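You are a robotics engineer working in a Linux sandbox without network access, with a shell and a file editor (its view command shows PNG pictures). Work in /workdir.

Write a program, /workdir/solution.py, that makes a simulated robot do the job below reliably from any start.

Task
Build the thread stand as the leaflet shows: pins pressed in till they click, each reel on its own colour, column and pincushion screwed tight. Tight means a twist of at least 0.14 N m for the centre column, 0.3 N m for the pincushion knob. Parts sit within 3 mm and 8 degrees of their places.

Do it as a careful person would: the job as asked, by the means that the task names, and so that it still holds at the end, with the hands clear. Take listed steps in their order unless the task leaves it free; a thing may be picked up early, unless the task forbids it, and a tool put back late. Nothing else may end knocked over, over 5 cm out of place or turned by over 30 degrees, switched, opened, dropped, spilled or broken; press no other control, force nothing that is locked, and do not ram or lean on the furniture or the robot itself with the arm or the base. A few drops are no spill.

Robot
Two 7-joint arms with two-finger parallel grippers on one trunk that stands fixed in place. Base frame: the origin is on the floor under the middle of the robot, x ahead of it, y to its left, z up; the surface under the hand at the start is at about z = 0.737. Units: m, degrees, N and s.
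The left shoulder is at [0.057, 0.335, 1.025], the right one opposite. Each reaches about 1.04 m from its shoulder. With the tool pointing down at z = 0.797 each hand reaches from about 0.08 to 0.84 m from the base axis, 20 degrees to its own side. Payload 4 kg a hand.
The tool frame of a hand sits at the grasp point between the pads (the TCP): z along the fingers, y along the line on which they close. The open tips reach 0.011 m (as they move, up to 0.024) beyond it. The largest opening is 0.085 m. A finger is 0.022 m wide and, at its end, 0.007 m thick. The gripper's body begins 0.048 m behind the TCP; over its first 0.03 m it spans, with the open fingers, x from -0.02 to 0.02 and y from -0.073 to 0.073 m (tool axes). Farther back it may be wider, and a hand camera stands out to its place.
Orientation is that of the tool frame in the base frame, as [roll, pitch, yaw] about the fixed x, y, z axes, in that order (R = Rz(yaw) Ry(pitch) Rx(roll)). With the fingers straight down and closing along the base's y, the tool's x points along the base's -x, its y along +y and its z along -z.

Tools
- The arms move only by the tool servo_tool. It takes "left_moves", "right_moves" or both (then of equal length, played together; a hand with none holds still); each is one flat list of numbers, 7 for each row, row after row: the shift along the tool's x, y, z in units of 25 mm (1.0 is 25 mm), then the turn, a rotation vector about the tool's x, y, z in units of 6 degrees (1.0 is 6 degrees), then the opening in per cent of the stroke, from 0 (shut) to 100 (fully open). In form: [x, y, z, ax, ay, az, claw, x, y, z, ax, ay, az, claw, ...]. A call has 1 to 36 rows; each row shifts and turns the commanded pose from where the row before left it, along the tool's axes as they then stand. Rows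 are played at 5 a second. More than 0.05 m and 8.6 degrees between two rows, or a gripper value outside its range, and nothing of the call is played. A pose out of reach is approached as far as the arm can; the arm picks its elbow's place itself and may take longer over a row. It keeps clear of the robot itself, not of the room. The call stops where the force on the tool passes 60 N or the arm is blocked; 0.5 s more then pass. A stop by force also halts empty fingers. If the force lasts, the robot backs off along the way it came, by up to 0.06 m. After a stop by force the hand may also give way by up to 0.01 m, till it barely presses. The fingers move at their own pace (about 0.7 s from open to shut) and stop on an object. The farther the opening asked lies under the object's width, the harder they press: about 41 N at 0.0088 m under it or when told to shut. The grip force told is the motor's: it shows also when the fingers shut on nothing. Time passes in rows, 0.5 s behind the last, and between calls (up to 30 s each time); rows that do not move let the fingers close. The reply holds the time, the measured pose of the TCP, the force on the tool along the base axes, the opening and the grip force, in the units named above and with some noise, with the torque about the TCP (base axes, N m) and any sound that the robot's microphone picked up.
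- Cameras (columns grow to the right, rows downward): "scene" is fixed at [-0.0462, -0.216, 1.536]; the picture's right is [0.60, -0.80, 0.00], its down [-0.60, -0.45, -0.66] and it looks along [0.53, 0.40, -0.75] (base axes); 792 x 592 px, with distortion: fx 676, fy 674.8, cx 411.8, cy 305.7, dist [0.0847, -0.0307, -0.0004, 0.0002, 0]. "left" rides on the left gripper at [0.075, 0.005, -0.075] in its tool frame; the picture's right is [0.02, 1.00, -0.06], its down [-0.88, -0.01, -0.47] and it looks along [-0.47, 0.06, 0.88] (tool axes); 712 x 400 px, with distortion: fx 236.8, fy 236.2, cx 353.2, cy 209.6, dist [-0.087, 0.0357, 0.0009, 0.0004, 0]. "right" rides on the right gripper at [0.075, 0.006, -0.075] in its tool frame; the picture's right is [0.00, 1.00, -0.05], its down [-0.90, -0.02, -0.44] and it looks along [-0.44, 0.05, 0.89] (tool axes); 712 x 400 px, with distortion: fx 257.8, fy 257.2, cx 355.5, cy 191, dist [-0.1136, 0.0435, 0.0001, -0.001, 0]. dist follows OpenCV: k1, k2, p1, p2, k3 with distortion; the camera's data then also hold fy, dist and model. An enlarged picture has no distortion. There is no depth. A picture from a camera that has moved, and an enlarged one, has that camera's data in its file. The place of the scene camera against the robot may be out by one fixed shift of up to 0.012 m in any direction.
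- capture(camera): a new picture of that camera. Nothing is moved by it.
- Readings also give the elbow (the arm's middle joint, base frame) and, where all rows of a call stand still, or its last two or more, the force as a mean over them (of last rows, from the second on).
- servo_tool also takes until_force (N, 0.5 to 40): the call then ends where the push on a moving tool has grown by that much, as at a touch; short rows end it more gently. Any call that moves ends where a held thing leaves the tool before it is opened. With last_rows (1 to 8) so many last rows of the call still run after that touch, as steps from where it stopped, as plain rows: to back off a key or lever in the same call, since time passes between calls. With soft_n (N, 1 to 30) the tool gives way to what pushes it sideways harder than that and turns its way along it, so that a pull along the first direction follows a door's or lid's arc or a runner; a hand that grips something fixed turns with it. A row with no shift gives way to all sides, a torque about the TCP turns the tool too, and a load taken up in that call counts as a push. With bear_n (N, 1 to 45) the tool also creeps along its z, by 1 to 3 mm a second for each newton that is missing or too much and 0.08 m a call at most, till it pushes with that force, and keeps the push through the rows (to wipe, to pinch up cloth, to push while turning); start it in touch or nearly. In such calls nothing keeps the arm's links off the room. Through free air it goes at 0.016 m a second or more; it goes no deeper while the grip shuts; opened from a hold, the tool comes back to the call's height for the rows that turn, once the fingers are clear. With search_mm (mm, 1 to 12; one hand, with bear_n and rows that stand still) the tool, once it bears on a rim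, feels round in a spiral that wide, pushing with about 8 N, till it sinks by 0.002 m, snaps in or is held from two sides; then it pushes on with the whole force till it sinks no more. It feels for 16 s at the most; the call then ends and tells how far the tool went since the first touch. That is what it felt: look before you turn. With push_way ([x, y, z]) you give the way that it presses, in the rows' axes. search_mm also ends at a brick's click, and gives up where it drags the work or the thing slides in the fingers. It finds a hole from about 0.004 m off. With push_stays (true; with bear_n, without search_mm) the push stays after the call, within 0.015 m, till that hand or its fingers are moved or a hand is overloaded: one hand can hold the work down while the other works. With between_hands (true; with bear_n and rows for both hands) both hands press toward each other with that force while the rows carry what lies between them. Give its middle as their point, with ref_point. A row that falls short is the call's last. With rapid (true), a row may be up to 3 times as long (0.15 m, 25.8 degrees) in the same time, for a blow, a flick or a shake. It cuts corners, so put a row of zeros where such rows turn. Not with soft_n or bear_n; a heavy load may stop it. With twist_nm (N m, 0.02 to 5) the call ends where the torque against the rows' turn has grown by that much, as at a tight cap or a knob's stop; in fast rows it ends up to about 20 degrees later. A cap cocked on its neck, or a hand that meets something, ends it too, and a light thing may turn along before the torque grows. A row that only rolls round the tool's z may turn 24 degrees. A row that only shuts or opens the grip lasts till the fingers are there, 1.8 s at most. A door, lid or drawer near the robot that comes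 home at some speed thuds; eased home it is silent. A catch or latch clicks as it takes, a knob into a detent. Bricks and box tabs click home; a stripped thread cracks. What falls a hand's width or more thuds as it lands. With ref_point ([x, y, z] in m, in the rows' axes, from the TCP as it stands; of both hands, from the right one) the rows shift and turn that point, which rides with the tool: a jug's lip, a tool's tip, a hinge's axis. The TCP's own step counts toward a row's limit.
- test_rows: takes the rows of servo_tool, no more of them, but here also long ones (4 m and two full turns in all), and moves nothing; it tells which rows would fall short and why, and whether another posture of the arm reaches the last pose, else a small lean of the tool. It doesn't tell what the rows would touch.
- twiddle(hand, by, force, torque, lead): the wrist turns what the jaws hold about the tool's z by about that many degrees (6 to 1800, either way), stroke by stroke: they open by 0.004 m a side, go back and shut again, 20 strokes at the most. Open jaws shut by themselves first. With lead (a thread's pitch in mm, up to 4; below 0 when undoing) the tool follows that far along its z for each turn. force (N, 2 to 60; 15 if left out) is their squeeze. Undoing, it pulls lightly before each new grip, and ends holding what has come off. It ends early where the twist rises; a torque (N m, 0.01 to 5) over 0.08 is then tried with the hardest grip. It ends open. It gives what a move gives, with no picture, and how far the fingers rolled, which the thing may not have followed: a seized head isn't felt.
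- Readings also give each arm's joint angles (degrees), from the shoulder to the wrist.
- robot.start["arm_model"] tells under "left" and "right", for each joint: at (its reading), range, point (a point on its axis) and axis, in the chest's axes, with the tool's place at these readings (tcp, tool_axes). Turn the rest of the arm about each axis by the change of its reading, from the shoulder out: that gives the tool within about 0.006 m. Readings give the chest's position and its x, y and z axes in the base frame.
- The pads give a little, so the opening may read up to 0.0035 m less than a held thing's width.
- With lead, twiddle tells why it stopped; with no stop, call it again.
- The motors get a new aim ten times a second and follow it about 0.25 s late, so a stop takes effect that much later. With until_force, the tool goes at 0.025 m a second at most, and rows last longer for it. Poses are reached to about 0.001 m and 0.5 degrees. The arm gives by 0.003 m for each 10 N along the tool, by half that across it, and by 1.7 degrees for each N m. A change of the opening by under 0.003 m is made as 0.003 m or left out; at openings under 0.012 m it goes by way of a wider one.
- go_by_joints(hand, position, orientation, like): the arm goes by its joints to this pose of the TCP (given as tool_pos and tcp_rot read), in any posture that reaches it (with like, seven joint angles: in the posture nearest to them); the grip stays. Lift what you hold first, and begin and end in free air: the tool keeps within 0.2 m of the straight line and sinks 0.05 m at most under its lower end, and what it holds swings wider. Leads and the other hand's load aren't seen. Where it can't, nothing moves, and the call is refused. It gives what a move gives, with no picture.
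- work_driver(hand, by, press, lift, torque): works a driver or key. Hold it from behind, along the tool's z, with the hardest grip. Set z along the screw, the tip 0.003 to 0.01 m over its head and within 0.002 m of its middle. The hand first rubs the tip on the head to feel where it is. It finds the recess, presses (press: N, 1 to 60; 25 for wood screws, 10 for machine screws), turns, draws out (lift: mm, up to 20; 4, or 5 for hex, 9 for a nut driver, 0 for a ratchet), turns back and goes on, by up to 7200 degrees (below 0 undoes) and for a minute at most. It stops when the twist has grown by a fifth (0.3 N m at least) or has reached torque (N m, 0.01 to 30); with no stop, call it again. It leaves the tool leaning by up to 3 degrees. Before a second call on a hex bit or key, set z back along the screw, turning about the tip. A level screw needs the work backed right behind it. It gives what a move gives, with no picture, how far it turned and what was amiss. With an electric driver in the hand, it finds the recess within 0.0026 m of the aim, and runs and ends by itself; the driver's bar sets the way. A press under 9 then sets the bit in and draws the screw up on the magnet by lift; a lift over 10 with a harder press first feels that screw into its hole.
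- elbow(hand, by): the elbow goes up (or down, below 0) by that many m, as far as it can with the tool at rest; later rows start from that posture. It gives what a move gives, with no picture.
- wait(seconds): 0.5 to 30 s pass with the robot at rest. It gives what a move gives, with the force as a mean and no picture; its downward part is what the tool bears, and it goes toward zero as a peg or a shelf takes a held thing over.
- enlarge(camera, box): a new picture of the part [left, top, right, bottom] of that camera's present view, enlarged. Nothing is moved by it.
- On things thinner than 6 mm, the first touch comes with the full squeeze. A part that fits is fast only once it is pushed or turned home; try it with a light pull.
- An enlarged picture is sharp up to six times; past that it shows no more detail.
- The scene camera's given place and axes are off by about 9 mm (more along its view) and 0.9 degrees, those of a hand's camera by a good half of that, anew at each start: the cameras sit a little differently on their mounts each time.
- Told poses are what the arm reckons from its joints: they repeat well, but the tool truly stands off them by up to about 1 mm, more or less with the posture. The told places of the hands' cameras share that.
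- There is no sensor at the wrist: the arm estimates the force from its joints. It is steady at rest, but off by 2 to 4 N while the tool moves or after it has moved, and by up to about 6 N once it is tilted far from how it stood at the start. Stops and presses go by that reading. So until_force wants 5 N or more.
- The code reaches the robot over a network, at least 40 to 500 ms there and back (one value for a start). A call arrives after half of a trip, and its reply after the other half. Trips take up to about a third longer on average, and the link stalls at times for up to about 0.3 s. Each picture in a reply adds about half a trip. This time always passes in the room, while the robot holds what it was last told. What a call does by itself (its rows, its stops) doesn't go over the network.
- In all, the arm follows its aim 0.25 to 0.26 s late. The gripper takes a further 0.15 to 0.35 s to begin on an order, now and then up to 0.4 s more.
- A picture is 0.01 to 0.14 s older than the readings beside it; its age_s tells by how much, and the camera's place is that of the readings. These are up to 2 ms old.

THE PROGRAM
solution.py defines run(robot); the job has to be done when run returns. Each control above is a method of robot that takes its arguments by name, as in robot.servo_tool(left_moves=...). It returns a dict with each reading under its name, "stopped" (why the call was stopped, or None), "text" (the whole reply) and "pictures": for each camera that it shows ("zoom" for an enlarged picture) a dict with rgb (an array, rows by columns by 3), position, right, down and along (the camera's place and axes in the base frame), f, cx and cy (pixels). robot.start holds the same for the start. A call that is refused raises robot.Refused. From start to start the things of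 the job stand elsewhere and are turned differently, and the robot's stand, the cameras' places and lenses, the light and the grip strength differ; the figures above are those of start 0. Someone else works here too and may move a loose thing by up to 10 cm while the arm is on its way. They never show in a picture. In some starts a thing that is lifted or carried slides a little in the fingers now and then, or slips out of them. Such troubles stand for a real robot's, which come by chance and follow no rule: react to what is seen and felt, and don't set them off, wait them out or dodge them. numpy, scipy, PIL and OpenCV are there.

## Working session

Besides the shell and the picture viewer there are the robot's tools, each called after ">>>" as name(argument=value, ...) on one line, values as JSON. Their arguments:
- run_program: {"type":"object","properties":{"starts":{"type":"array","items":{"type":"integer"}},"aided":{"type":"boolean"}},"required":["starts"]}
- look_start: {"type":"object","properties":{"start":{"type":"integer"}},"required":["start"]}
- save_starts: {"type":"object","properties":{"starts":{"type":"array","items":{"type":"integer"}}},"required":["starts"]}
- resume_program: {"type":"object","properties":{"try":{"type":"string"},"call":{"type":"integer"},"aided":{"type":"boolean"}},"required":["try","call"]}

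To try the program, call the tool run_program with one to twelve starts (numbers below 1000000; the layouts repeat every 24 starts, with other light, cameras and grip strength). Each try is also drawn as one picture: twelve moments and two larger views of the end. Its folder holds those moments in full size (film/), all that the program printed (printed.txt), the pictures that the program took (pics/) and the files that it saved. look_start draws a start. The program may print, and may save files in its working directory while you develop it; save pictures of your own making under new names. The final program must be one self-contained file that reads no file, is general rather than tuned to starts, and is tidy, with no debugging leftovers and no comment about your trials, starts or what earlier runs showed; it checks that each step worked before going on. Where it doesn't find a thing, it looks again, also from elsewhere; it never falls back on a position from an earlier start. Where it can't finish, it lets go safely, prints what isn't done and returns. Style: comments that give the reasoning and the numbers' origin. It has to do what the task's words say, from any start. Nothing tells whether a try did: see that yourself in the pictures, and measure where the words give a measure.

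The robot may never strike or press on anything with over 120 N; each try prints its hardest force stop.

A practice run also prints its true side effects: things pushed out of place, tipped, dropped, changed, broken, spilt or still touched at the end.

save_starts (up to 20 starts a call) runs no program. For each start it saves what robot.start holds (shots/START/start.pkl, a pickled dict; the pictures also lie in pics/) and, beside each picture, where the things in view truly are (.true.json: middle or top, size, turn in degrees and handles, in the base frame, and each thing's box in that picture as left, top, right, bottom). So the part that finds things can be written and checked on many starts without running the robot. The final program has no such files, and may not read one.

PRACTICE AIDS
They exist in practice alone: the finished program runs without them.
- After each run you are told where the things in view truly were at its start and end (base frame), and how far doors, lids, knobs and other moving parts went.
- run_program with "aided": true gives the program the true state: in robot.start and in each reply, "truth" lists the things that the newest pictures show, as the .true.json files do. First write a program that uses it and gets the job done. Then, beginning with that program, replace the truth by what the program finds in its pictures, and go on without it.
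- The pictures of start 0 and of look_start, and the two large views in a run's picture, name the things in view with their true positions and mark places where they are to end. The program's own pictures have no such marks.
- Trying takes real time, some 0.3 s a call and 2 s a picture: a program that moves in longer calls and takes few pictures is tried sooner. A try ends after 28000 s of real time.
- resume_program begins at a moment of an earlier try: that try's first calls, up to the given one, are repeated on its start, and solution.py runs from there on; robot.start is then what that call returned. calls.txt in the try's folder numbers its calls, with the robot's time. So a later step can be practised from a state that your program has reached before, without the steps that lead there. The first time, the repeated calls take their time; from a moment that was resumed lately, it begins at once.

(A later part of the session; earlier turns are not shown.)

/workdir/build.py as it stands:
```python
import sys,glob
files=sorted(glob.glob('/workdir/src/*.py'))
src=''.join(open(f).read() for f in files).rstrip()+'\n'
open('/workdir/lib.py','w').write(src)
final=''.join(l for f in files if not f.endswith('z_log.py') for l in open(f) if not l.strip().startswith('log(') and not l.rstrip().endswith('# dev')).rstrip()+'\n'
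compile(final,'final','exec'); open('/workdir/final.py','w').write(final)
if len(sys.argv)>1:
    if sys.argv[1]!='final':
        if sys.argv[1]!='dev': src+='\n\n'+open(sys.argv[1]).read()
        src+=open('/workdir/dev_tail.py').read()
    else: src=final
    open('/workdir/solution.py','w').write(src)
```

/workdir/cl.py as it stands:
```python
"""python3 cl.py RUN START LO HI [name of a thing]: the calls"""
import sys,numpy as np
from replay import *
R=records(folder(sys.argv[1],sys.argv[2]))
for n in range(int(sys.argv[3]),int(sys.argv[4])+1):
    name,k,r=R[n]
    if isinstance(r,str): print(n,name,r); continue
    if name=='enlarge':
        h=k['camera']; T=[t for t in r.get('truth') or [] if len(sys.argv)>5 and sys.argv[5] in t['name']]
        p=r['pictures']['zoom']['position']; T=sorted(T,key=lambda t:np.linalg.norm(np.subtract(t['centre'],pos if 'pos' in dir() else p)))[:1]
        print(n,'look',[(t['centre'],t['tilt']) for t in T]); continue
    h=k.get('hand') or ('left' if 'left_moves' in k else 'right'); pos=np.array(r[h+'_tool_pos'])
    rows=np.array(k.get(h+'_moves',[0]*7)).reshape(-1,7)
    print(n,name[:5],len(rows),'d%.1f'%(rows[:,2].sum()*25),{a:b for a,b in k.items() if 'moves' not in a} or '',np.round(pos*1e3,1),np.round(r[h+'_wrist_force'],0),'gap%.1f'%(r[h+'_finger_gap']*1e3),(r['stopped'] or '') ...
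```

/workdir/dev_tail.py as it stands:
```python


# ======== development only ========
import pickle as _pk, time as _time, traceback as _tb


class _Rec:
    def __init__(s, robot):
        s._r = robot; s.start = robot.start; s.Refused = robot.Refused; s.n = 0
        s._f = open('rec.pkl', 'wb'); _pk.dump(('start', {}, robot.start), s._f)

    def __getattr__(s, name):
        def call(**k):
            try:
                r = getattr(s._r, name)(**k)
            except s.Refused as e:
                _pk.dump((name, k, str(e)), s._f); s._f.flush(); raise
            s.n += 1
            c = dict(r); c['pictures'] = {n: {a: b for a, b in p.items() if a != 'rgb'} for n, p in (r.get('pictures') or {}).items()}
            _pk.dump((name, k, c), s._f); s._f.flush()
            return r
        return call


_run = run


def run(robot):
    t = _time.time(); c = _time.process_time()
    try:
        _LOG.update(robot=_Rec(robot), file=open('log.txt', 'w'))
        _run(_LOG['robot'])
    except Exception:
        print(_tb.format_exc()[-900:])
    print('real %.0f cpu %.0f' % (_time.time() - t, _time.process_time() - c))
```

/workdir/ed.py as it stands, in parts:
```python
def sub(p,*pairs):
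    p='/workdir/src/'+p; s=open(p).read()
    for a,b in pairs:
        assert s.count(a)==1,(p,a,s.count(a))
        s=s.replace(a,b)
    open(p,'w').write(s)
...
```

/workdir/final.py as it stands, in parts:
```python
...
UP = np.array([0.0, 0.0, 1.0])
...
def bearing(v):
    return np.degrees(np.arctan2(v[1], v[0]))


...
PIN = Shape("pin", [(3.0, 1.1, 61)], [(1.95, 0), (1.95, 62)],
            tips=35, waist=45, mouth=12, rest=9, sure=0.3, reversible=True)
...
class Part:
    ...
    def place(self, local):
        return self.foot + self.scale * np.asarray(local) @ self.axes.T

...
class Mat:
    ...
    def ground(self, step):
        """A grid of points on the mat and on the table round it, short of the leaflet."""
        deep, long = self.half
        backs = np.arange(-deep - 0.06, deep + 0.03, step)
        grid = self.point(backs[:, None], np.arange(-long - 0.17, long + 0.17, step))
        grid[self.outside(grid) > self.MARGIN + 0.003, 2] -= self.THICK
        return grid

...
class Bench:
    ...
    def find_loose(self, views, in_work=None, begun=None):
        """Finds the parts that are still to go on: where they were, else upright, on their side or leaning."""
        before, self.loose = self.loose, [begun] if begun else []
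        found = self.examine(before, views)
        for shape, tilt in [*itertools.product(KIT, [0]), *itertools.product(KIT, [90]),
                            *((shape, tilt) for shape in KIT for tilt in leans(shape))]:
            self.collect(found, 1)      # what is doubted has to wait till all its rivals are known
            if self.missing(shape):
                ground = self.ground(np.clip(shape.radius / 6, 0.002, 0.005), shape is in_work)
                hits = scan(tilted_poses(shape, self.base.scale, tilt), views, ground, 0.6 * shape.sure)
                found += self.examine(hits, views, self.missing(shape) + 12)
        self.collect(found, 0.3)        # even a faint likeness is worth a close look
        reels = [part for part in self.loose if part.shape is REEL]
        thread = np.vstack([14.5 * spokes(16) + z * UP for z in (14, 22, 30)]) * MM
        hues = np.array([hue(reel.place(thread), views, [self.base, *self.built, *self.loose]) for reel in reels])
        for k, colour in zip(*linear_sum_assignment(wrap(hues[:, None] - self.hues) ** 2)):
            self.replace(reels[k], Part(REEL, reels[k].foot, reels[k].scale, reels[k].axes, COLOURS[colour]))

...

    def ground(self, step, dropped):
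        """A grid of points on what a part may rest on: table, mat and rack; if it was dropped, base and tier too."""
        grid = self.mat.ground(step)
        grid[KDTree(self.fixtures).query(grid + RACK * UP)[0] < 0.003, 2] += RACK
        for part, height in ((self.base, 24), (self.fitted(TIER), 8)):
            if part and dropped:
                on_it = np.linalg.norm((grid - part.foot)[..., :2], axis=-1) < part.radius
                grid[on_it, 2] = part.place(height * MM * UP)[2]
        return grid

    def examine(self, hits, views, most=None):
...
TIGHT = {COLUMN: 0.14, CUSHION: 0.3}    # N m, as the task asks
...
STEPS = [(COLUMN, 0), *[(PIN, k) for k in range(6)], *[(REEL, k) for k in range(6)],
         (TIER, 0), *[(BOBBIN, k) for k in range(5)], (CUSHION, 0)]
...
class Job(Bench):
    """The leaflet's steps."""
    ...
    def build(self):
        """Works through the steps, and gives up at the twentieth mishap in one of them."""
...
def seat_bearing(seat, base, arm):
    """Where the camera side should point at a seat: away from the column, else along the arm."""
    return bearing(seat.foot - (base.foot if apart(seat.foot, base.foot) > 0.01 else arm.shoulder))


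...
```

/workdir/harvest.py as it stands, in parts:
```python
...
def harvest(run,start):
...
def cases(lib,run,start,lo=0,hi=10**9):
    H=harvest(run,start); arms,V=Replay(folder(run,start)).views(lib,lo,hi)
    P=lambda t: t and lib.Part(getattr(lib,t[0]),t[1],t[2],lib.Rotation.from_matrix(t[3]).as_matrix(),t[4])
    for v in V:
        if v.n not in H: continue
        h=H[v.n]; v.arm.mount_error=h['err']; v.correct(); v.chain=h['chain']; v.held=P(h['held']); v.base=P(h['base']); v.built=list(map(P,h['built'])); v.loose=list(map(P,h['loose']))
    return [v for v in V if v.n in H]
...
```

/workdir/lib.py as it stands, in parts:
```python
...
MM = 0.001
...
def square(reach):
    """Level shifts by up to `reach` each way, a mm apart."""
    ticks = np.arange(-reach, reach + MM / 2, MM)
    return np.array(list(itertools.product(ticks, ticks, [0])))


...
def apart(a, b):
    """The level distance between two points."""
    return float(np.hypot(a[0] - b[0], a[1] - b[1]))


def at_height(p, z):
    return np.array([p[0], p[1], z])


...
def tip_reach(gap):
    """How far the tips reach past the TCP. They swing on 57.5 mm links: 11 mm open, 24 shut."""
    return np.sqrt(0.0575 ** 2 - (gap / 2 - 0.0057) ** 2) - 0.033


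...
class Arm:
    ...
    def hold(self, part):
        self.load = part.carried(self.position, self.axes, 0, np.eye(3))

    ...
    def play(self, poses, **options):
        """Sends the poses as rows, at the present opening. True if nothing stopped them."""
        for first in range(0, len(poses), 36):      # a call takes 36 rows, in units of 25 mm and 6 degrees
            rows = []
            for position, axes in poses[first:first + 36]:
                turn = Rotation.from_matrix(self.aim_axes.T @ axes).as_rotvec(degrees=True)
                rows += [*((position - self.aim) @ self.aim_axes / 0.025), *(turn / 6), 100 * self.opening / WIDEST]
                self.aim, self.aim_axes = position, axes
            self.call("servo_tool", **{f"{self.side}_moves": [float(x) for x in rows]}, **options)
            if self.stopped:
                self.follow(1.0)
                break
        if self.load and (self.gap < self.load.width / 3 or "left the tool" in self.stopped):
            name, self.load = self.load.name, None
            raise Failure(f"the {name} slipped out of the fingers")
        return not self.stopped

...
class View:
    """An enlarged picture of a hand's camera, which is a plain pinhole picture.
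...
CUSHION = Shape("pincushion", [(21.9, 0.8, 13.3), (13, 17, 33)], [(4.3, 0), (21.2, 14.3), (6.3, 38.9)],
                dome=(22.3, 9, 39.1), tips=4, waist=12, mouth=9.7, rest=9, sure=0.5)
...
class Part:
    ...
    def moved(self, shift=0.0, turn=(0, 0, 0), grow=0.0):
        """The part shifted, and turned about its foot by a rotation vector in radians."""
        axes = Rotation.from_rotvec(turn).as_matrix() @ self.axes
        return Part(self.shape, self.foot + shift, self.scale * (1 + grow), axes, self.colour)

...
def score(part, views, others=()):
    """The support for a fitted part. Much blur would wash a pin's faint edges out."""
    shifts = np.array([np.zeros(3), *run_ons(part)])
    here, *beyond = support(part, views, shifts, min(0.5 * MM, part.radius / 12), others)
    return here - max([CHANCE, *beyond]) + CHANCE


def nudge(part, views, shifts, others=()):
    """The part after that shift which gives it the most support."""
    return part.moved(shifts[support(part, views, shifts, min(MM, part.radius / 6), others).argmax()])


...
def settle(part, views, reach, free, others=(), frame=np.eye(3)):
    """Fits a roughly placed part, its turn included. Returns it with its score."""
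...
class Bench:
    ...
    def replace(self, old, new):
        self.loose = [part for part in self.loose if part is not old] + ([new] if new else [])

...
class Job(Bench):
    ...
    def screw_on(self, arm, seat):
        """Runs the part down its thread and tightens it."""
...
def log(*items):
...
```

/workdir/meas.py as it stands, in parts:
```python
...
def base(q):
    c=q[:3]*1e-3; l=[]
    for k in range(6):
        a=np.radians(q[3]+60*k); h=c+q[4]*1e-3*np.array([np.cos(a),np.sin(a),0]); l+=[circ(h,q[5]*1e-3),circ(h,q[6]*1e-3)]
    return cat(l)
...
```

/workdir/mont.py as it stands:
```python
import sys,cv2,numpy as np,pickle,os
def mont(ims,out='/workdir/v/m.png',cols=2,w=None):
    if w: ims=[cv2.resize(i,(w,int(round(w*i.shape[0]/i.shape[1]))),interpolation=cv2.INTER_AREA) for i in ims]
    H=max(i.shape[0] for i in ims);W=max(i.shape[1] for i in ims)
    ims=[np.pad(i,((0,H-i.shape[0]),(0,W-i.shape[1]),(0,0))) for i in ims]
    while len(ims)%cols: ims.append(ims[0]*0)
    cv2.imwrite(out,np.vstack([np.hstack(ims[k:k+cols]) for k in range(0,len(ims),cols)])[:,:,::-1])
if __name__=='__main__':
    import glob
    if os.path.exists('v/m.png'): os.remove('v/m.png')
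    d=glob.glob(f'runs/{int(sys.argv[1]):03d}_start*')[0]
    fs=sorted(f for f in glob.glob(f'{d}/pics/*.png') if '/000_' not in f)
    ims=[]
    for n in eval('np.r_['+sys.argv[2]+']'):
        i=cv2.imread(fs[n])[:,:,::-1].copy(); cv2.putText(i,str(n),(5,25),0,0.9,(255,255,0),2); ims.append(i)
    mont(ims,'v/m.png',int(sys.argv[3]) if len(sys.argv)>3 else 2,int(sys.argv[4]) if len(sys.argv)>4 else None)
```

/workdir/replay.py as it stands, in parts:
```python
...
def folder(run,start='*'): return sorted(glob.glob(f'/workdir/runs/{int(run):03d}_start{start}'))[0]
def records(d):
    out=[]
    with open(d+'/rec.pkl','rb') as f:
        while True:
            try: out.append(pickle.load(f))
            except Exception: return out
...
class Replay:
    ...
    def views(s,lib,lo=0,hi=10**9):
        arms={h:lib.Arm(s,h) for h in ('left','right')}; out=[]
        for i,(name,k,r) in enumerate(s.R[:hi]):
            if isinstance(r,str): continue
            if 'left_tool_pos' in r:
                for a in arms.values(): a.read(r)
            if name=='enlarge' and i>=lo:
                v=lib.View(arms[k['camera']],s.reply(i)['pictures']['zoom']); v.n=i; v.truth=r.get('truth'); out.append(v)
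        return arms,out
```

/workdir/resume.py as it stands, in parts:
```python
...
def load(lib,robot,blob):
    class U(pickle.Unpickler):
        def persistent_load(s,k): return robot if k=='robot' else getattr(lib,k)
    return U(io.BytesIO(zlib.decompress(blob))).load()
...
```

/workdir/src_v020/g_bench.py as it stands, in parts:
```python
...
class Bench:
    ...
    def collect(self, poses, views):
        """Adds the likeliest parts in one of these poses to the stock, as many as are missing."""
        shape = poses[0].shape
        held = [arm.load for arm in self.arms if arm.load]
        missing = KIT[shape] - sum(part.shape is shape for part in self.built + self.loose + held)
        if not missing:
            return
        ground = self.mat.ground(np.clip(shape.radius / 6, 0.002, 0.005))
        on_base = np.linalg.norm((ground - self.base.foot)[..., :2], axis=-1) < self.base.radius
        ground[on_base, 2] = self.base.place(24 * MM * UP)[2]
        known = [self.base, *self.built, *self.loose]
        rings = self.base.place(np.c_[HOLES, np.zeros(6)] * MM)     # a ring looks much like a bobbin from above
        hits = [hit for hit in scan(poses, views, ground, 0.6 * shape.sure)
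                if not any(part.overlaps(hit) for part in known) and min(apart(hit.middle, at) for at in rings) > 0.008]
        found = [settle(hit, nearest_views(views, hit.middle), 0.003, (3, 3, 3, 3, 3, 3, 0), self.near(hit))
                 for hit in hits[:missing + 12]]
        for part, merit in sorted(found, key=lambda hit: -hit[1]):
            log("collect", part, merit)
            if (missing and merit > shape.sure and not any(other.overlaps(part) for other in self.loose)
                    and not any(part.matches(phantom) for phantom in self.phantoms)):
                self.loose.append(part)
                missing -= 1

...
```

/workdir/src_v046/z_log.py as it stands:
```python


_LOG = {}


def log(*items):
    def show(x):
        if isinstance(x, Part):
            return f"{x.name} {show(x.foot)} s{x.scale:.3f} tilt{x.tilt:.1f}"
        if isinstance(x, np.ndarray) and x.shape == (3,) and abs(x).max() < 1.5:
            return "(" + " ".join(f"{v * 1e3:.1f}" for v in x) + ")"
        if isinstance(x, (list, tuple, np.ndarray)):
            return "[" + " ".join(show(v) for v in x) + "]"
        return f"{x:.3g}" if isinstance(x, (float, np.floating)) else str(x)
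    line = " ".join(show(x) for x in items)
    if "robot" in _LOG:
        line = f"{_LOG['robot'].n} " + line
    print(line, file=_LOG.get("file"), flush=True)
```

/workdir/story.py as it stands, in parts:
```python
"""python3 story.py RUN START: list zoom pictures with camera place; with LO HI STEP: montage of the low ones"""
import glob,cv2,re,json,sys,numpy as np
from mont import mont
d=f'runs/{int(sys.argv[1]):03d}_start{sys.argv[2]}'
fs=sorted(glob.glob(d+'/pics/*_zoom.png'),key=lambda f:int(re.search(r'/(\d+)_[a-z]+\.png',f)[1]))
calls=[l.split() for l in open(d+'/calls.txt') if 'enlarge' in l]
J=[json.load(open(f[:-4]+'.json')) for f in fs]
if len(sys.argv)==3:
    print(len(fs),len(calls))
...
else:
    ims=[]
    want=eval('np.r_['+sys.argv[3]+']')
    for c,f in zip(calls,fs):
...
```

```bash
cd /workdir && export OMP_NUM_THREADS=1 && cat > un.py <<'E'
"""views from an unaided run's saved pictures"""
import glob,re,json,cv2,numpy as np
def pics(run,start):
    d=f'runs/{run:03d}_start{start}'
    fs=sorted(glob.glob(d+'/pics/*_zoom.png'),key=lambda f:int(re.search(r'/(\d+)_[a-z]+\.png',f)[1]))
    calls=[int(l.split()[0]) for l in open(d+'/calls.txt') if 'enlarge' in l]
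    return dict(zip(calls,fs))
def picture(f):
    j=json.load(open(f[:-4]+'.json')); j['rgb']=cv2.imread(f)[:,:,::-1].copy(); return j
E
cat > t38.py <<'E'
import lib,harvest,un,io,numpy as np,cv2
from lib import *
from mont import mont
V=harvest.cases(lib,48,4023,174,185); print([v.n for v in V])
P=un.pics(47,4023)
part=min([p for p in V[0].loose],key=lambda p:apart(p.foot,(0.6137,0.328)))
others=[p for p in V[0].loose if p is not part and apart(p.foot,part.foot)<0.12]
for calls in ((183,186,189),(282,285,288)):
    W=[]
    for v,c in zip(V,calls):
        a=v.arm; a.position,a.axes,a.gap=v.tcp,v.tool,v.gap
        W.append(View(a,un.picture(P[c]))); print((W[-1].eye-v.eye)*1e3)
    for d in ([0,0,0],[1,0,0],[0,1,0],[0,0,2],[0,0,-2],[-1,-1,0]):
      for t in ([0,0,0],[.015,0,0],[0,.015,0]):
        g=part.moved(np.array(d)*MM,t)
        n=nudge(g,W,square(0.012),others)
        f,m=settle(n,W,0.0025,(3,3,3,5,5,5,0.3),others)
        log(d,t,n.foot-part.foot,f,m,[score(f,[w],others) for w in W])
E
python3 t38.py
```

```text
AttributeError("'NoneType' object has no attribute 'turn'")
[178, 181, 184]
[-0.1931  0.9108  1.4074]
[-1.6071  1.0028  1.3698]
[-0.0019  0.8027  1.1888]
[0 0 0] [0 0 0] (0.0 0.0 0.0) pin (613.3 327.8 739.4) s0.959 tilt0.1 0.487 [0.561 0.403 0.497]
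[0 0 0] [0.015 0 0] (0.0 1.0 0.0) pin (613.3 327.7 739.3) s0.959 tilt0.1 0.488 [0.56 0.404 0.498]
[0 0 0] [0 0.015 0] (-1.0 0.0 0.0) pin (613.3 327.7 739.4) s0.958 tilt0.1 0.487 [0.559 0.405 0.498]
[1 0 0] [0 0 0] (0.0 0.0 0.0) pin (613.3 327.8 739.4) s0.959 tilt0.1 0.487 [0.561 0.403 0.497]
[1 0 0] [0.015 0 0] (0.0 1.0 0.0) pin (613.3 327.7 739.3) s0.959 tilt0.1 0.488 [0.56 0.404 0.498]
[1 0 0] [0 0.015 0] (-1.0 0.0 0.0) pin (613.3 327.7 739.4) s0.958 tilt0.1 0.487 [0.559 0.405 0.498]
[0 1 0] [0 0 0] (0.0 0.0 0.0) pin (613.3 327.8 739.4) s0.959 tilt0.1 0.487 [0.561 0.403 0.497]
[0 1 0] [0.015 0 0] (0.0 1.0 0.0) pin (613.3 327.7 739.3) s0.959 tilt0.1 0.488 [0.56 0.404 0.498]
[0 1 0] [0 0.015 0] (-1.0 0.0 0.0) pin (613.3 327.7 739.4) s0.958 tilt0.1 0.487 [0.559 0.405 0.498]
[0 0 2] [0 0 0] (0.0 0.0 2.0) pin (613.2 327.7 739.3) s0.959 tilt0.1 0.489 [0.558 0.408 0.5]
[0 0 2] [0.015 0 0] (0.0 1.0 2.0) pin (613.2 327.7 739.3) s0.959 tilt0.1 0.488 [0.558 0.409 0.498]
[0 0 2] [0 0.015 0] (-1.0 0.0 2.0) pin (613.3 327.7 739.4) s0.958 tilt0.1 0.488 [0.56 0.405 0.499]
[0 0 -2] [0 0 0] (0.0 0.0 -2.0) pin (613.2 327.7 739.3) s0.959 tilt0.1 0.489 [0.559 0.407 0.501]
[0 0 -2] [0.015 0 0] (0.0 1.0 -2.0) pin (613.2 327.7 739.3) s0.959 tilt0.1 0.488 [0.559 0.406 0.5]
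[0 0 -2] [0 0.015 0] (-1.0 0.0 -2.0) pin (613.3 327.7 739.3) s0.959 tilt0.2 0.488 [0.561 0.403 0.501]
[-1 -1 0] [0 0 0] (0.0 0.0 0.0) pin (613.3 327.8 739.4) s0.959 tilt0.1 0.487 [0.561 0.403 0.497]
[-1 -1 0] [0.015 0 0] (0.0 1.0 0.0) pin (613.3 327.7 739.3) s0.959 tilt0.1 0.488 [0.56 0.404 0.498]
[-1 -1 0] [0 0.015 0] (-1.0 0.0 0.0) pin (613.3 327.7 739.4) s0.958 tilt0.1 0.487 [0.559 0.405 0.498]
[ 0.9928  0.4938 12.984 ]
[ 0.1062  0.4132 13.4009]
[ 0.696  -0.6062 14.1957]
[0 0 0] [0 0 0] (1.0 0.0 0.0) pin (614.5 327.7 739.1) s0.958 tilt0.5 0.483 [0.636 0.365 0.447]
[0 0 0] [0.015 0 0] (1.0 1.0 0.0) pin (614.7 328.1 739.1) s0.958 tilt0.9 0.491 [0.64 0.358 0.476]
[0 0 0] [0 0.015 0] (0.0 0.0 0.0) pin (614.5 327.7 739.1) s0.959 tilt0.6 0.482 [0.636 0.362 0.447]
[1 0 0] [0 0 0] (1.0 0.0 0.0) pin (614.5 327.7 739.1) s0.958 tilt0.5 0.483 [0.636 0.365 0.447]
[1 0 0] [0.015 0 0] (1.0 1.0 0.0) pin (614.7 328.1 739.1) s0.958 tilt0.9 0.491 [0.64 0.358 0.476]
[1 0 0] [0 0.015 0] (0.0 0.0 0.0) pin (614.5 327.7 739.1) s0.959 tilt0.6 0.482 [0.636 0.362 0.447]
[0 1 0] [0 0 0] (1.0 0.0 0.0) pin (614.5 327.7 739.1) s0.958 tilt0.5 0.483 [0.636 0.365 0.447]
[0 1 0] [0.015 0 0] (1.0 1.0 0.0) pin (614.7 328.1 739.1) s0.958 tilt0.9 0.491 [0.64 0.358 0.476]
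[0 1 0] [0 0.015 0] (0.0 0.0 0.0) pin (614.5 327.7 739.1) s0.959 tilt0.6 0.482 [0.636 0.362 0.447]
[0 0 2] [0 0 0] (0.0 -1.0 2.0) pin (614.5 327.7 739.1) s0.958 tilt0.5 0.483 [0.636 0.367 0.448]
[0 0 2] [0.015 0 0] (0.0 0.0 2.0) pin (614.4 327.8 739.1) s0.958 tilt0.4 0.485 [0.631 0.377 0.447]
[0 0 2] [0 0.015 0] (0.0 0.0 2.0) pin (614.5 327.7 739.1) s0.958 tilt0.5 0.483 [0.635 0.366 0.447]
[0 0 -2] [0 0 0] (1.0 0.0 -2.0) pin (614.7 328.1 739.1) s0.959 tilt0.9 0.489 [0.641 0.353 0.472]
[0 0 -2] [0.015 0 0] (1.0 1.0 -2.0) pin (614.7 328.1 739.1) s0.959 tilt0.9 0.491 [0.64 0.357 0.476]
[0 0 -2] [0 0.015 0] (0.0 0.0 -2.0) pin (614.3 327.8 739.1) s0.958 tilt0.4 0.482 [0.628 0.373 0.446]
[-1 -1 0] [0 0 0] (1.0 0.0 0.0) pin (614.5 327.7 739.1) s0.958 tilt0.5 0.483 [0.636 0.365 0.447]
[-1 -1 0] [0.015 0 0] (1.0 1.0 0.0) pin (614.7 328.1 739.1) s0.958 tilt0.9 0.491 [0.64 0.358 0.476]
[-1 -1 0] [0 0.015 0] (0.0 0.0 0.0) pin (614.5 327.7 739.1) s0.959 tilt0.6 0.482 [0.636 0.362 0.447]
```

```bash
cd /workdir && for r in 152,162 189,204 288,300; do sed -n "${r}p" runs/047_start4023/calls.txt | tr '\n' ';' | sed 's/servo_tool/s/g; s/ s / /g'; echo; done; python3 cl.py 48 4023 184 193 | cut -c1-200; ls runs/047_start4023 runs/047_start4023/film
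```

```text
152 362.1 enlarge;153 364.0 s;154 365.7 s;155 366.7 s;156 369.5 s;157 371.1 s;158 372.7 s;159 374.5 s;160 374.5 enlarge;161 376.4 s;162 378.1 s;
189 415.4 enlarge;190 417.3 s;191 418.5 s;192 419.4 s;193 422.2 s;194 423.6 s;195 425.2 s;196 426.8 s;197 428.2 s;198 430.2 s;199 431.2 s;200 433.2 s;201 434.4 s;202 435.7 s;203 437.6 s;204 440.0 s;
288 555.7 enlarge;289 557.3 s;290 559.3 s;291 560.3 s;292 562.3 s;293 563.5 s;294 564.9 s;295 566.7 s;296 569.1 s;297 569.2 enlarge;298 571.0 s;299 571.1 enlarge;300 573.0 s;
184 look []
185 servo 3 d-16.0  [613.1 327.8 842. ] [ 3.  2. -2.] gap60.1  
186 servo 3 d0.1  [613.1 327.8 841.8] [ 3.  2. -2.] gap16.1  
187 servo 2 d0.0  [613.1 327.8 841.8] [ 3.  2. -2.] gap16.1  
188 servo 11 d41.4 {'until_force': 8} [613.2 327.4 800. ] [ 1.  0. -0.] gap16.1  
189 servo 4 d3.8 {'until_force': 7} [613.5 327.3 797.1] [ 1. -0.  1.] gap16.1  
190 servo 2 d0.0  [613.5 327.3 797.1] [ 1. -0.  1.] gap5.5  
191 servo 6 d-30.0  [613.4 328.  826.6] [ 2.  1. -3.] gap5.5  
192 look []
193 servo 8 d-130.9  [613.3 327.8 957.6] [ 1.  0. -2.] gap5.5  
runs/047_start4023:
calls.txt
film
film.png
pics
printed.txt
solution.py

runs/047_start4023/film:
00_0s.png
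01_49s.png
02_97s.png
03_384s.png
04_593s.png
05_943s.png
06_1287s.png
07_1600s.png
08_1969s.png
09_2706s.png
10_3357s.png
11_4037s.png
```

```bash
cd /workdir && export OMP_NUM_THREADS=1 && python3 - <<'E'
from ed import *
sub('g_bench.py',
('''                ground = self.ground(np.clip(shape.radius / 6, 0.002, 0.005), shape is in_work)
''','''                ground = self.mat.ground(np.clip(shape.radius / 6, 0.002, 0.005))
                if tilt or shape is not PIN:    # in the rack's holes a pin stands as low as on the mat
                    self.raise_ground(ground, shape is in_work)
'''),
('''    def ground(self, step, dropped):
        """A grid of points on what a part may rest on: table, mat and rack; if it was dropped, base and tier too."""
        grid = self.mat.ground(step)
''','''    def raise_ground(self, grid, dropped):
        """Lifts the grid onto what else a part may rest on: the rack and, if it was dropped, the base and the tier."""
'''),
('''                grid[on_it, 2] = part.place(height * MM * UP)[2]
        return grid
''','''                grid[on_it, 2] = part.place(height * MM * UP)[2]
'''))
E
grep -n "self.ground" src/*.py; python3 build.py && python3 names.py final.py | tail -4; python3 story.py 47 4020 "[720,721,728,750,751,779,782,786]"; ls runs/047_start4020/film
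```

```text
unused defs {'run'}
unused attrs set()
unknown attrs {'reshape', 'STEP', 'append', 'sum', 'MARGIN', 'THICK'}
long lines []
00_0s.png
01_39s.png
02_73s.png
03_109s.png
04_180s.png
05_382s.png
06_529s.png
07_724s.png
08_991s.png
09_1160s.png
10_1410s.png
11_1628s.png
```

View /workdir/v/m.png

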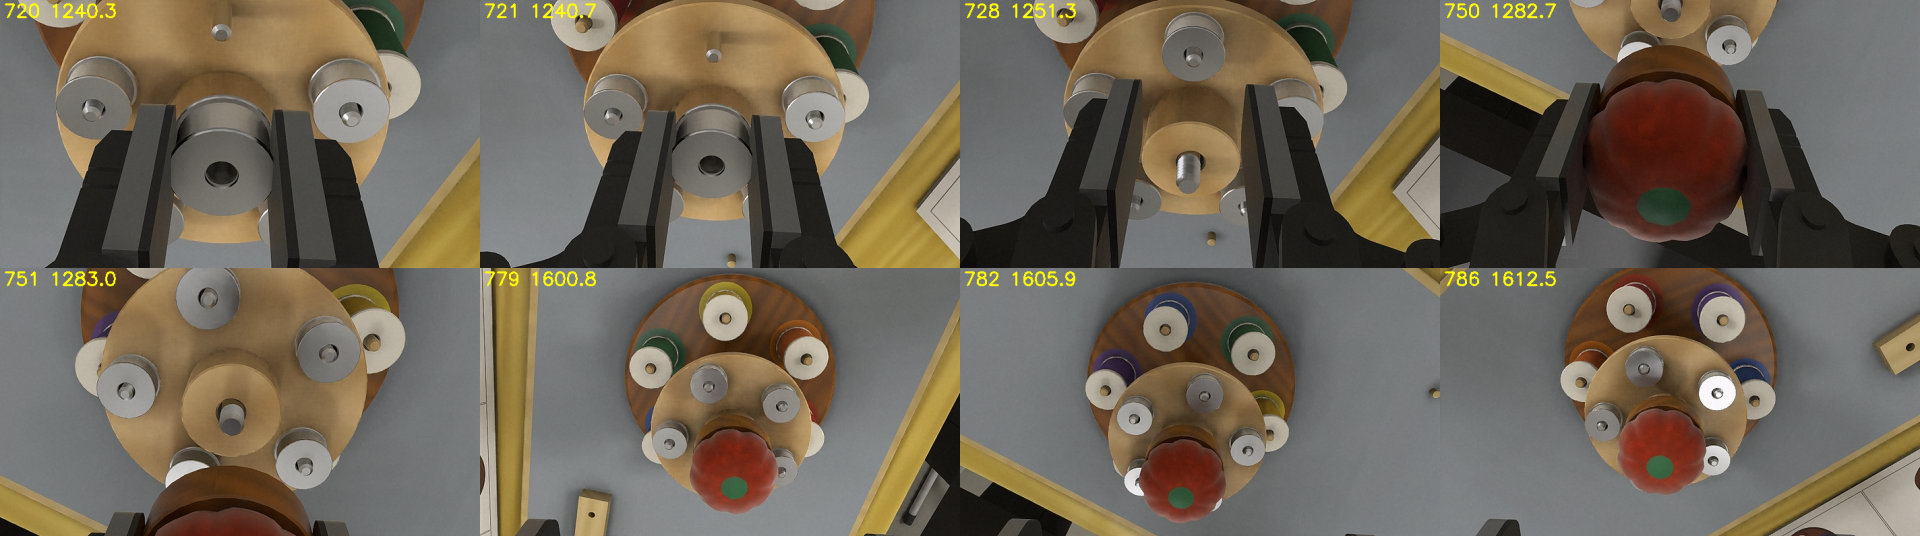

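```bash
cd /workdir && export OMP_NUM_THREADS=1 && cat > e43.py <<'E'
def run(robot):
    r=robot.start
    print(r.get('time'),r.get('right_tool_pos'),r.get('right_tcp_rot'),r.get('right_wrist_force'),r.get('right_torque'),r.get('fingers rolled'),(r.get('stopped') or '')[:80],r.get('heard'))
    r=robot.capture(camera='scene')
    print('   ',[(t['name'][-4:],[round(x*1e3) for x in t['centre']],t['yaw'],t.get('tilt')) for t in r['truth'] if 'tier' in t['name'] or 'base' in t['name']])
E
python3 build.py e43.py
```

```text
(no output)
```

>>> resume_program(try="047_start4020", call=758, aided=true)

```text
start 4020: the program ran to its end; ended at 1296 s after 1 calls; force stops 0; side effects: stand cushion is still touched; picture: runs/049_start4020/film.png
truly, at the start (base frame, m): thread stand base middle [0.474, -0.074, 0.766], turned -73.0 degrees; red cotton reel middle [0.423, 0.252, 0.77], turned 96.0 degrees; orange cotton reel middle [0.295, 0.032, 0.77], turned -96.0 degrees; yellow cotton reel middle [0.305, 0.178, 0.77], turned 104.0 degrees; green cotton reel middle [0.472, 0.044, 0.77], turned 144.0 degrees; blue cotton reel middle [0.311, 0.135, 0.77], turned 65.0 degrees; purple cotton reel middle [0.437, 0.326, 0.77], turned 116.0 degrees; wound bobbin middle [0.356, -0.082, 0.754], turned 28.0 degrees; wound bobbin middle [0.345, -0.478, 0.754], turned 101.0 degrees; wound bobbin middle [0.313, -0.351, 0.754], turned -177.0 degrees; wound bobbin middle [0.454, -0.252, 0.754], turned 75.0 degrees; wound bobbin middle [0.438, -0.446, 0.754], turned -67.0 degrees; bobbin tier middle [0.588, -0.391, 0.762], turned -18.0 degrees; spool pin middle [0.56, 0.098, 0.779], turned -89.0 degrees; spool pin middle [0.559, 0.137, 0.779],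 turned -73.0 degrees; spool pin middle [0.531, 0.171, 0.779], turned 173.0 degrees
truly, at the end (base frame, m): thread stand base middle [0.474, -0.074, 0.766], turned -82.0 degrees; red cotton reel middle [0.411, -0.083, 0.794], turned 95.0 degrees; orange cotton reel middle [0.451, -0.132, 0.794], turned -96.0 degrees; yellow cotton reel middle [0.513, -0.122, 0.794], turned 114.0 degrees; green cotton reel middle [0.537, -0.065, 0.794], turned 75.0 degrees; blue cotton reel middle [0.497, -0.015, 0.794], turned 67.0 degrees; purple cotton reel middle [0.435, -0.025, 0.794], turned 102.0 degrees; wound bobbin middle [0.438, -0.079, 0.869], turned 27.0 degrees; wound bobbin middle [0.506, -0.091, 0.869], turned 115.0 degrees; wound bobbin middle [0.468, -0.11, 0.869], turned -160.0 degrees; wound bobbin middle [0.459, -0.041, 0.87], turned 69.0 degrees; wound bobbin middle [0.5, -0.048, 0.87], turned -55.0 degrees; bobbin tier middle [0.474, -0.074, 0.87], turned -10.0 degrees; spool pin middle [0.435, -0.025, 0.791], turned -106.0 degrees; spool pin middle [0.497, -0.015, 0.791], turned -72.0 degrees; spool pin middle [0.451, -0.132, 0.791], turned 163.0 degrees
1295.7 [0.4737, -0.074, 0.918] [-180.0, 0.2, 30.0] [-0.1, 1.2, 1.3] [-0.2, 0.17, 0.03] None stopped in row 7 (right hand): the force on the tool changed by as much as was a None
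    [('base', [474, -74, 766], -82.0, 0), ('tier', [474, -74, 870], -10.0, 0)]
real 2 cpu 0
```

```bash
cd /workdir && export OMP_NUM_THREADS=1 && cat > x3.py <<'E'
def go(job):
    arm=job.arms[1]; robot=arm.robot
    job.base=job.base.moved(np.array([0.474,-0.074,0])-at_height(job.base.foot,0))
    seat=job.seat(CUSHION,0)
    foot=arm.position-(CUSHION.tips*seat.scale+tip_reach(seat.width))*UP
    arm.hold(seat.moved(foot-seat.foot)); arm.opening=0
    log('depth',foot-seat.foot)
    call=arm.call
    def spy(tool,**k):
        r=call(tool,**k)
        c=robot.capture(camera='scene')
        print(tool[:5],r['time'],np.round(arm.position*1e3,1),r['right_tcp_rot'],r['right_wrist_force'],r['right_torque'][2],r.get('fingers rolled'),(r.get('stopped') or '')[:20],r.get('heard') or '',
          [([round(x*1e3) for x in t['centre']][:2],t['yaw']) for t in c['truth'] if 'tier' in t['name'] or 'base' in t['name']])
        return r
    arm.call=spy
    job.screw_on(arm,seat)
E
python3 resume.py 43 2004 84 x3.py
```

```text
(no output)
```

>>> resume_program(try="047_start4020", call=758, aided=true)

```text
start 4020: the simulator could not run this start; take another
```

```bash
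cd /workdir; ls runs | tail -3; ls runs/050_start4020 2>/dev/null; cat runs/050_start4020/printed.txt runs/050_start4020/log.txt 2>/dev/null | cut -c1-220; free -m | head -2; for s in 3020 3000 3006; do grep -A30 'STEP pincushion' runs/046_start$s/log.txt | grep 'twiddle\|down\|feel\|tighten' | cut -c1-110; done
```

```text
048_start4023
049_start4020
050_start4020
log.txt
pics
printed.txt
rec.pkl
solution.py
twidd 1347.9 [473.8 -73.5 916.6] [-179.2, 0.1, -150.3] [0.1, -0.3, -0.7] -0.04 720.0   [([474, -74], -82.0), ([474, -73], -10.0)]
servo 1349.3 [473.9 -74.1 915.3] [179.7, 0.0, -150.4] [-0.2, -0.8, -0.2] -0.01 None   [([474, -74], -82.0), ([474, -73], -10.0)]
twidd 1415.9 [475.3 -74.8 914.4] [179.8, 0.2, 165.3] [0.2, 0.0, 0.7] 0.0 432.0   [([475, -75], -82.0), ([476, -75], -16.0)]
servo 1417.4 [473.3 -73.3 913.1] [-179.7, 0.1, 165.3] [0.6, -0.2, 1.4] 0.14 None   [([475, -75], -82.0), ([476, -75], -16.0)]
1 depth (-0.3 0.0 8.4)
3   twiddle (0.1 0.5 -1.4) 2 1.35e+03  
7   twiddle (1.6 -0.8 -3.6) 3.2 1.42e+03  
               total        used        free      shared  buff/cache   available
Mem:            3984         330        3691          13         173        3654
1240   down (0.2 0.1 6.8) stopped in row 8 (ri 
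1241   twiddle (0.3 -0.1 -2.0) 2 2.14e+03  
1243   twiddle (-0.1 -0.8 -3.6) 4 2.21e+03  
1245   twiddle (0.2 -0.9 -5.3) 5.78 2.28e+03 the twist at the wrist rose to the torque asked for 
1254   tighten [0.13 0.16 0.17 0.18 0.52 0.76] 0.78 (0.3 0.0 -5.6) 
1024   down (0.1 0.2 7.9) stopped in row 8 (le 
1025   twiddle (-0.1 1.2 -1.6) 2 2.13e+03  
1027   twiddle (-1.6 0.3 -3.5) 4 2.19e+03  
1029   twiddle (-0.5 0.1 -5.2) 6 2.26e+03  
1031   twiddle (-0.4 0.5 -7.7) 6.66 2.3e+03 the twist at the wrist rose to the torque asked for 
1038   tighten [0.14 0.11 0.35 0.63] 0.73 (0.0 0.2 -4.9) 
950   down (-0.4 0.6 6.6) stopped in row 8 (le 
951   twiddle (0.9 -1.0 1.0) 2 1.63e+03  
953   twiddle (0.4 -0.9 -2.9) 4 1.69e+03  
955   twiddle (0.6 -0.5 -4.3) 5.89 1.76e+03 the twist at the wrist rose to the torque asked for 
964   tighten [0.16 0.16 0.21 0.15 0.46 0.67] 0.71 (-0.1 0.1 -6.2) 
```

```bash
cd /workdir && export OMP_NUM_THREADS=1 && cat > t39.py <<'E'
from replay import *
import sys
R=records(folder(50,4020))
for n,k,r in R:
    if n=='twiddle': print(r['text'][:700].replace('\n',' | ')); print({a:b for a,b in r.items() if a not in('text','pictures','truth') and 'left' not in a and 'chest' not in a})
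for d in sorted(glob.glob('runs/046*')+glob.glob('runs/035*')+glob.glob('runs/034*')):
    R=records(d); out=[]; last=None
    for n,k,r in R:
        if isinstance(r,str): continue
        if n=='twiddle':
            h=k['hand']; out.append(f"{h[0]}{r.get('fingers rolled'):.0f}/{r.get('strokes')}{'*' if r['stopped'] else ''} j{last[h+'_joint angles'][6]:.0f}")
        if 'left_tool_pos' in r: last=r
    print(d[5:],' '.join(out))
E
python3 t39.py
```

```text
time: 1347.9 | left_tool_pos: [0.441, 0.4197, 1.0279] | left_tcp_rot: [179.8, 0.3, -0.3] | left_wrist_force: [0.6, -0.2, -0.1] | left_mean force: [0.58, -0.22, -0.08] | left_torque: [0.07, 0.26, 0.03] | left_finger_gap: 0.0372 | left_grasp_force: 0.0 | left_joint angles: [-37.3, 15.5, -30.7, 94.3, 8.1, 72.8, 5.4] | left_elbow: [0.143, 0.401, 1.431] | right_tool_pos: [0.4738, -0.0735, 0.9166] | right_tcp_rot: [-179.2, 0.1, -150.3] | right_wrist_force: [0.1, -0.3, -0.7] | right_mean force: [0.21, -0.22, -0.67] | right_torque: [0.16, 0.25, -0.04] | right_finger_gap: 0.0643 | right_grasp_force: 0.0 | right_joint angles: [57.0, 34.6, 39.9, 90.8, -23.2, 63.2, -161.9] | right_elbow: [0.1979, -0.13, 1.3691] | chest position: [-0.0, 0.00
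{'stopped': None, 'time': 1347.9, 'right_tool_pos': [0.4738, -0.0735, 0.9166], 'right_tcp_rot': [-179.2, 0.1, -150.3], 'right_wrist_force': [0.1, -0.3, -0.7], 'right_mean force': [0.21, -0.22, -0.67], 'right_torque': [0.16, 0.25, -0.04], 'right_finger_gap': 0.0643, 'right_grasp_force': 0.0, 'right_joint angles': [57.0, 34.6, 39.9, 90.8, -23.2, 63.2, -161.9], 'right_elbow': [0.1979, -0.13, 1.3691], 'fingers rolled': 720.0, 'strokes': 5}
time: 1415.9 | left_tool_pos: [0.441, 0.4198, 1.0279] | left_tcp_rot: [179.8, 0.3, -0.3] | left_wrist_force: [0.9, 0.1, 0.1] | left_mean force: [0.83, 0.11, 0.06] | left_torque: [-0.03, 0.26, 0.08] | left_finger_gap: 0.0372 | left_grasp_force: 0.1 | left_joint angles: [-37.3, 15.5, -30.6, 94.3, 8.0, 72.8, 5.4] | left_elbow: [0.143, 0.401, 1.431] | right_tool_pos: [0.4753, -0.0748, 0.9144] | right_tcp_rot: [179.8, 0.2, 165.3] | right_wrist_force: [0.2, 0.0, 0.7] | right_mean force: [0.37, -0.03, 0.39] | right_torque: [0.16, 0.21, 0.0] | right_finger_gap: 0.064 | right_grasp_force: 0.1 | right_joint angles: [73.8, 62.1, 93.7, 91.8, -62.1, 92.2, -175.2] | right_elbow: [0.1761, 0.026, 1.2161] | chest position: [-0.0, 0.0002, 1.0248]
{'stopped': None, 'time': 1415.9, 'right_tool_pos': [0.4753, -0.0748, 0.9144], 'right_tcp_rot': [179.8, 0.2, 165.3], 'right_wrist_force': [0.2, 0.0, 0.7], 'right_mean force': [0.37, -0.03, 0.39], 'right_torque': [0.16, 0.21, 0.0], 'right_finger_gap': 0.064, 'right_grasp_force': 0.1, 'right_joint angles': [73.8, 62.1, 93.7, 91.8, -62.1, 92.2, -175.2], 'right_elbow': [0.1761, 0.026, 1.2161], 'fingers rolled': 432.0, 'strokes': 8}
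034_start1011 l720/5 j-4 l523/5* j140 l720/5 j-4 l720/5 j146 l720/5 j146 l317/4* j145
034_start1013 l720/5 j-8 l720/5 j150 l164/3* j150
034_start1016 r720/6 j-4 r627/6* j-4 r720/6 j-4 r720/6 j-4 r720/6 j-4 r363/5* j-4
034_start1019 r720/5 j-6 r720/5 j-158 r118/3* j-159 r720/5 j4 r720/5 j-162 r641/6* j-162
034_start1021 l720/5 j-6 l684/6* j149 l720/5 j-0 l720/5 j154 l720/5 j153 l141/3* j154
034_start1023 l720/5 j-6 l662/6* j148 l720/5 j-0 l720/5 j153 l570/6* j153
034_start1028 r720/5 j-1 r720/5 j-158 r32/2* j-160 r720/5 j-5 r720/5 j-163 r641/6* j-163
034_start1030 l720/5 j-4 l522/5* j150 l720/5 j-6 l720/5 j153 l720/5 j154 l42/2* j154
035_start1013 l720/5 j-5 l720/5 j153 l203/4* j152 l720/5 j-3 l720/5 j160 l683/6* j161
035_start1021 l720/5 j-6 l684/6* j148 l720/5 j-1 l720/5 j153 l720/5 j154 l141/3* j154
035_start1030 l720/5 j-4 l521/5* j149 l720/5 j-1 l720/5 j155 l720/5 j154 l42/2* j155
035_start1035 l720/5 j-9 l523/5* j140 l720/5 j-3 l720/5 j146 l720/5 j146 l317/4* j146
035_start1037 l720/5 j-11 l720/5 j150 l201/4* j150 l720/5 j-3 l720/5 j154 l689/6* j155
035_start1040 r720/6 j-4 r620/6* j-4 r720/6 j-2 r720/6 j-3 r720/6 j-4 r363/5* j-3
035_start1047 l720/5 j-3 l662/6* j148 l720/5 j-2 l720/5 j152 l570/6* j153
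035_start1050 r720/5 j-7 r685/6* j-158 r720/5 j-4 r720/5 j-162 r720/5 j-162 r447/5* j-162
046_start3000 l720/5 j-6 l570/6* j146 l720/5 j-6 l720/5 j151 l720/5 j153 l239/4* j153
046_start3001 r720/5 j-7 r720/5 j-154 r37/3* j-154 r720/5 j-2 r720/5 j-157 r720/5 j-157 r69/3* j-157
046_start3002 l720/5 j-9 l720/5 j143 l12/2* j144 l720/5 j8 l720/5 j151 l720/5 j150 l172/3* j150
046_start3004 r720/5 j1 r512/5* j-159 r720/5 j-13 r720/5 j-166 r435/5* j-166
046_start3006 l720/5 j-6 l720/5 j156 l236/4* j157 l720/5 j-6 l720/5 j160 l682/6* j160
046_start3007 r720/5 j-9 r720/5 j-150 r463/7 j-149 r720/6 j-89 r720/5 j-7 r720/5 j-150 r720/5 j-148 r198/3* j-148
046_start3020 l720/5 j-5 l720/5 j140 l31/3* j141 r720/5 j-4 r720/5 j-163 r641/6* j-163
046_start3021 r720/5 j0 r720/5 j-154 r297/4* j-155 r720/5 j0 r720/5 j-159 r570/6* j-160
046_start3022 l720/5 j-4 l522/5* j150 l720/5 j-6 l720/5 j153 l720/5 j154 l41/2* j154
046_start3023 r720/5 j-3 r720/5 j-164 r193/4* j-164 r720/5 j7 r710/5 j-165 r720/5 j-157 r21/2* j-158
```

```bash
cd /workdir && export OMP_NUM_THREADS=1 && cat > t40.py <<'E'
from replay import *
for run,s in ((46,3007),(35,1040),(46,3023),(46,3006)):
    R=records(folder(run,s)); last=None; print(s)
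    for n,k,r in R:
        if isinstance(r,str): continue
        if n=='twiddle':
            h=k['hand']; f=lambda q:(np.round(q[h+'_joint angles']).astype(int).tolist(),round(q[h+'_tcp_rot'][2]))
            print('  ',h[0],r.get('fingers rolled'),r.get('strokes'),'*' if r['stopped'] else '',round(r['time']-last['time']),*f(last),'->',*f(r))
        if 'left_tool_pos' in r: last=r
print(R[0][2]['arm_model']['right']['range'],R[0][2]['arm_model']['left']['range'])
E
python3 t40.py
```

```text
3007
   r 720.0 5  50 [27, 24, -12, 118, 8, 39, -9] 35 -> [71, 29, 48, 119, -31, 45, -149] -145
   r 720.0 5  60 [72, 29, 49, 119, -31, 45, -150] -145 -> [71, 29, 48, 119, -31, 46, -148] -145
   r 463.0 7  69 [71, 30, 48, 119, -31, 46, -149] -145 -> [55, 25, 25, 118, -16, 40, -89] -69
   r 720.0 6  65 [55, 25, 25, 118, -16, 40, -89] -69 -> [57, 25, 28, 118, -18, 41, -86] -68
   r 720.0 5  54 [18, 19, -24, 113, 10, 50, -7] 40 -> [79, 24, 56, 115, -25, 54, -150] -140
   r 720.0 5  63 [78, 24, 56, 115, -25, 54, -150] -140 -> [79, 24, 56, 116, -26, 53, -149] -140
   r 720.0 5  63 [78, 24, 56, 116, -26, 53, -148] -140 -> [80, 24, 57, 116, -25, 52, -150] -140
   r 198.0 3 * 32 [79, 24, 57, 116, -26, 53, -148] -140 -> [84, 27, 64, 116, -30, 54, -136] -131
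1040
   r 720.0 6  60 [33, 57, -8, 49, 7, 74, -4] 35 -> [33, 57, -7, 50, 6, 73, -4] 35
   r 620.0 6 * 57 [34, 57, -7, 50, 6, 72, -4] 35 -> [36, 56, 1, 51, 0, 72, -34] 2
   r 720.0 6  62 [35, 55, -3, 43, 2, 82, -2] 35 -> [34, 55, -5, 44, 4, 81, -3] 35
   r 720.0 6  63 [34, 55, -5, 44, 4, 81, -3] 35 -> [34, 55, -6, 44, 5, 81, -4] 34
   r 720.0 6  64 [34, 55, -5, 44, 5, 80, -4] 34 -> [34, 55, -6, 45, 5, 80, -3] 35
   r 363.0 5 * 42 [34, 55, -6, 44, 5, 80, -3] 35 -> [36, 54, -2, 46, 3, 79, -19] 18
3023
   r 720.0 5  51 [33, 53, -4, 60, 4, 68, -3] 35 -> [49, 55, 34, 61, -29, 72, -163] -145
   r 720.0 5  60 [50, 55, 34, 61, -29, 71, -164] -145 -> [49, 55, 32, 61, -29, 71, -164] -145
   r 193.0 4 * 38 [49, 55, 33, 61, -28, 71, -164] -145 -> [35, 53, -2, 61, 2, 66, -26] 11
   r 720.0 5  52 [42, 50, 16, 55, -13, 76, 7] 35 -> [49, 52, 35, 58, -28, 77, -165] -145
   r 710.0 5  63 [50, 52, 35, 57, -28, 77, -165] -145 -> [48, 52, 31, 56, -24, 78, -157] -135
   r 720.0 5  63 [47, 52, 31, 56, -24, 78, -157] -135 -> [47, 52, 30, 57, -24, 77, -158] -136
   r 21.0 2 * 24 [47, 52, 30, 56, -24, 77, -158] -136 -> [34, 50, -2, 55, 2, 75, -22] 14
3006
   l 720.0 5  51 [18, 48, -13, 69, 10, 64, -6] -25 -> [4, 55, -45, 69, 38, 71, 156] 155
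   l 720.0 5  60 [4, 55, -45, 68, 38, 71, 156] 155 -> [4, 54, -45, 70, 38, 69, 157] 154
   l 236.0 4 * 38 [4, 55, -44, 70, 38, 69, 157] 154 -> [21, 47, -7, 71, 6, 61, 17] -46
   l 720.0 5  52 [18, 45, -14, 64, 11, 72, -6] -25 -> [6, 51, -44, 64, 34, 77, 160] 155
   l 720.0 5  63 [5, 51, -44, 65, 34, 76, 160] 155 -> [6, 51, -44, 64, 34, 76, 160] 155
   l 682.0 6 * 70 [6, 51, -44, 64, 34, 76, 160] 155 -> [11, 48, -30, 64, 23, 73, 107] -147
[[-175.0, 175.0], [-126.0, 126.0], [-175.0, 175.0], [2.0, 145.0], [-175.0, 175.0], [-117.0, 117.0], [-175.0, 175.0]] [[-175.0, 175.0], [-126.0, 126.0], [-175.0, 175.0], [2.0, 145.0], [-175.0, 175.0], [-117.0, 117.0], [-175.0, 175.0]]
```

```bash
cd /workdir && export OMP_NUM_THREADS=1 && python3 - <<'E'
from ed import *
sub('h_job.py',
('''    return bearing(seat.foot - (base.foot if apart(seat.foot, base.foot) > 0.01 else arm.shoulder))
''','''    if apart(seat.foot, base.foot) > 0.01:
        return bearing(seat.foot - base.foot)
    # Screwing begins half a stroke back. The strokes then keep off the wrist's limit, where the whole arm swings.
    return bearing(seat.foot - arm.shoulder) + 70 * (seat.shape in TIGHT)
'''))
E
cat > e44.py <<'E'
def run(robot):
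    job=Job(robot); job.to_do=STEPS[:1]; job.tier_error=lambda:0
    job.build()
E
python3 build.py e44.py && python3 names.py final.py | tail -1
```

```text
long lines []
```

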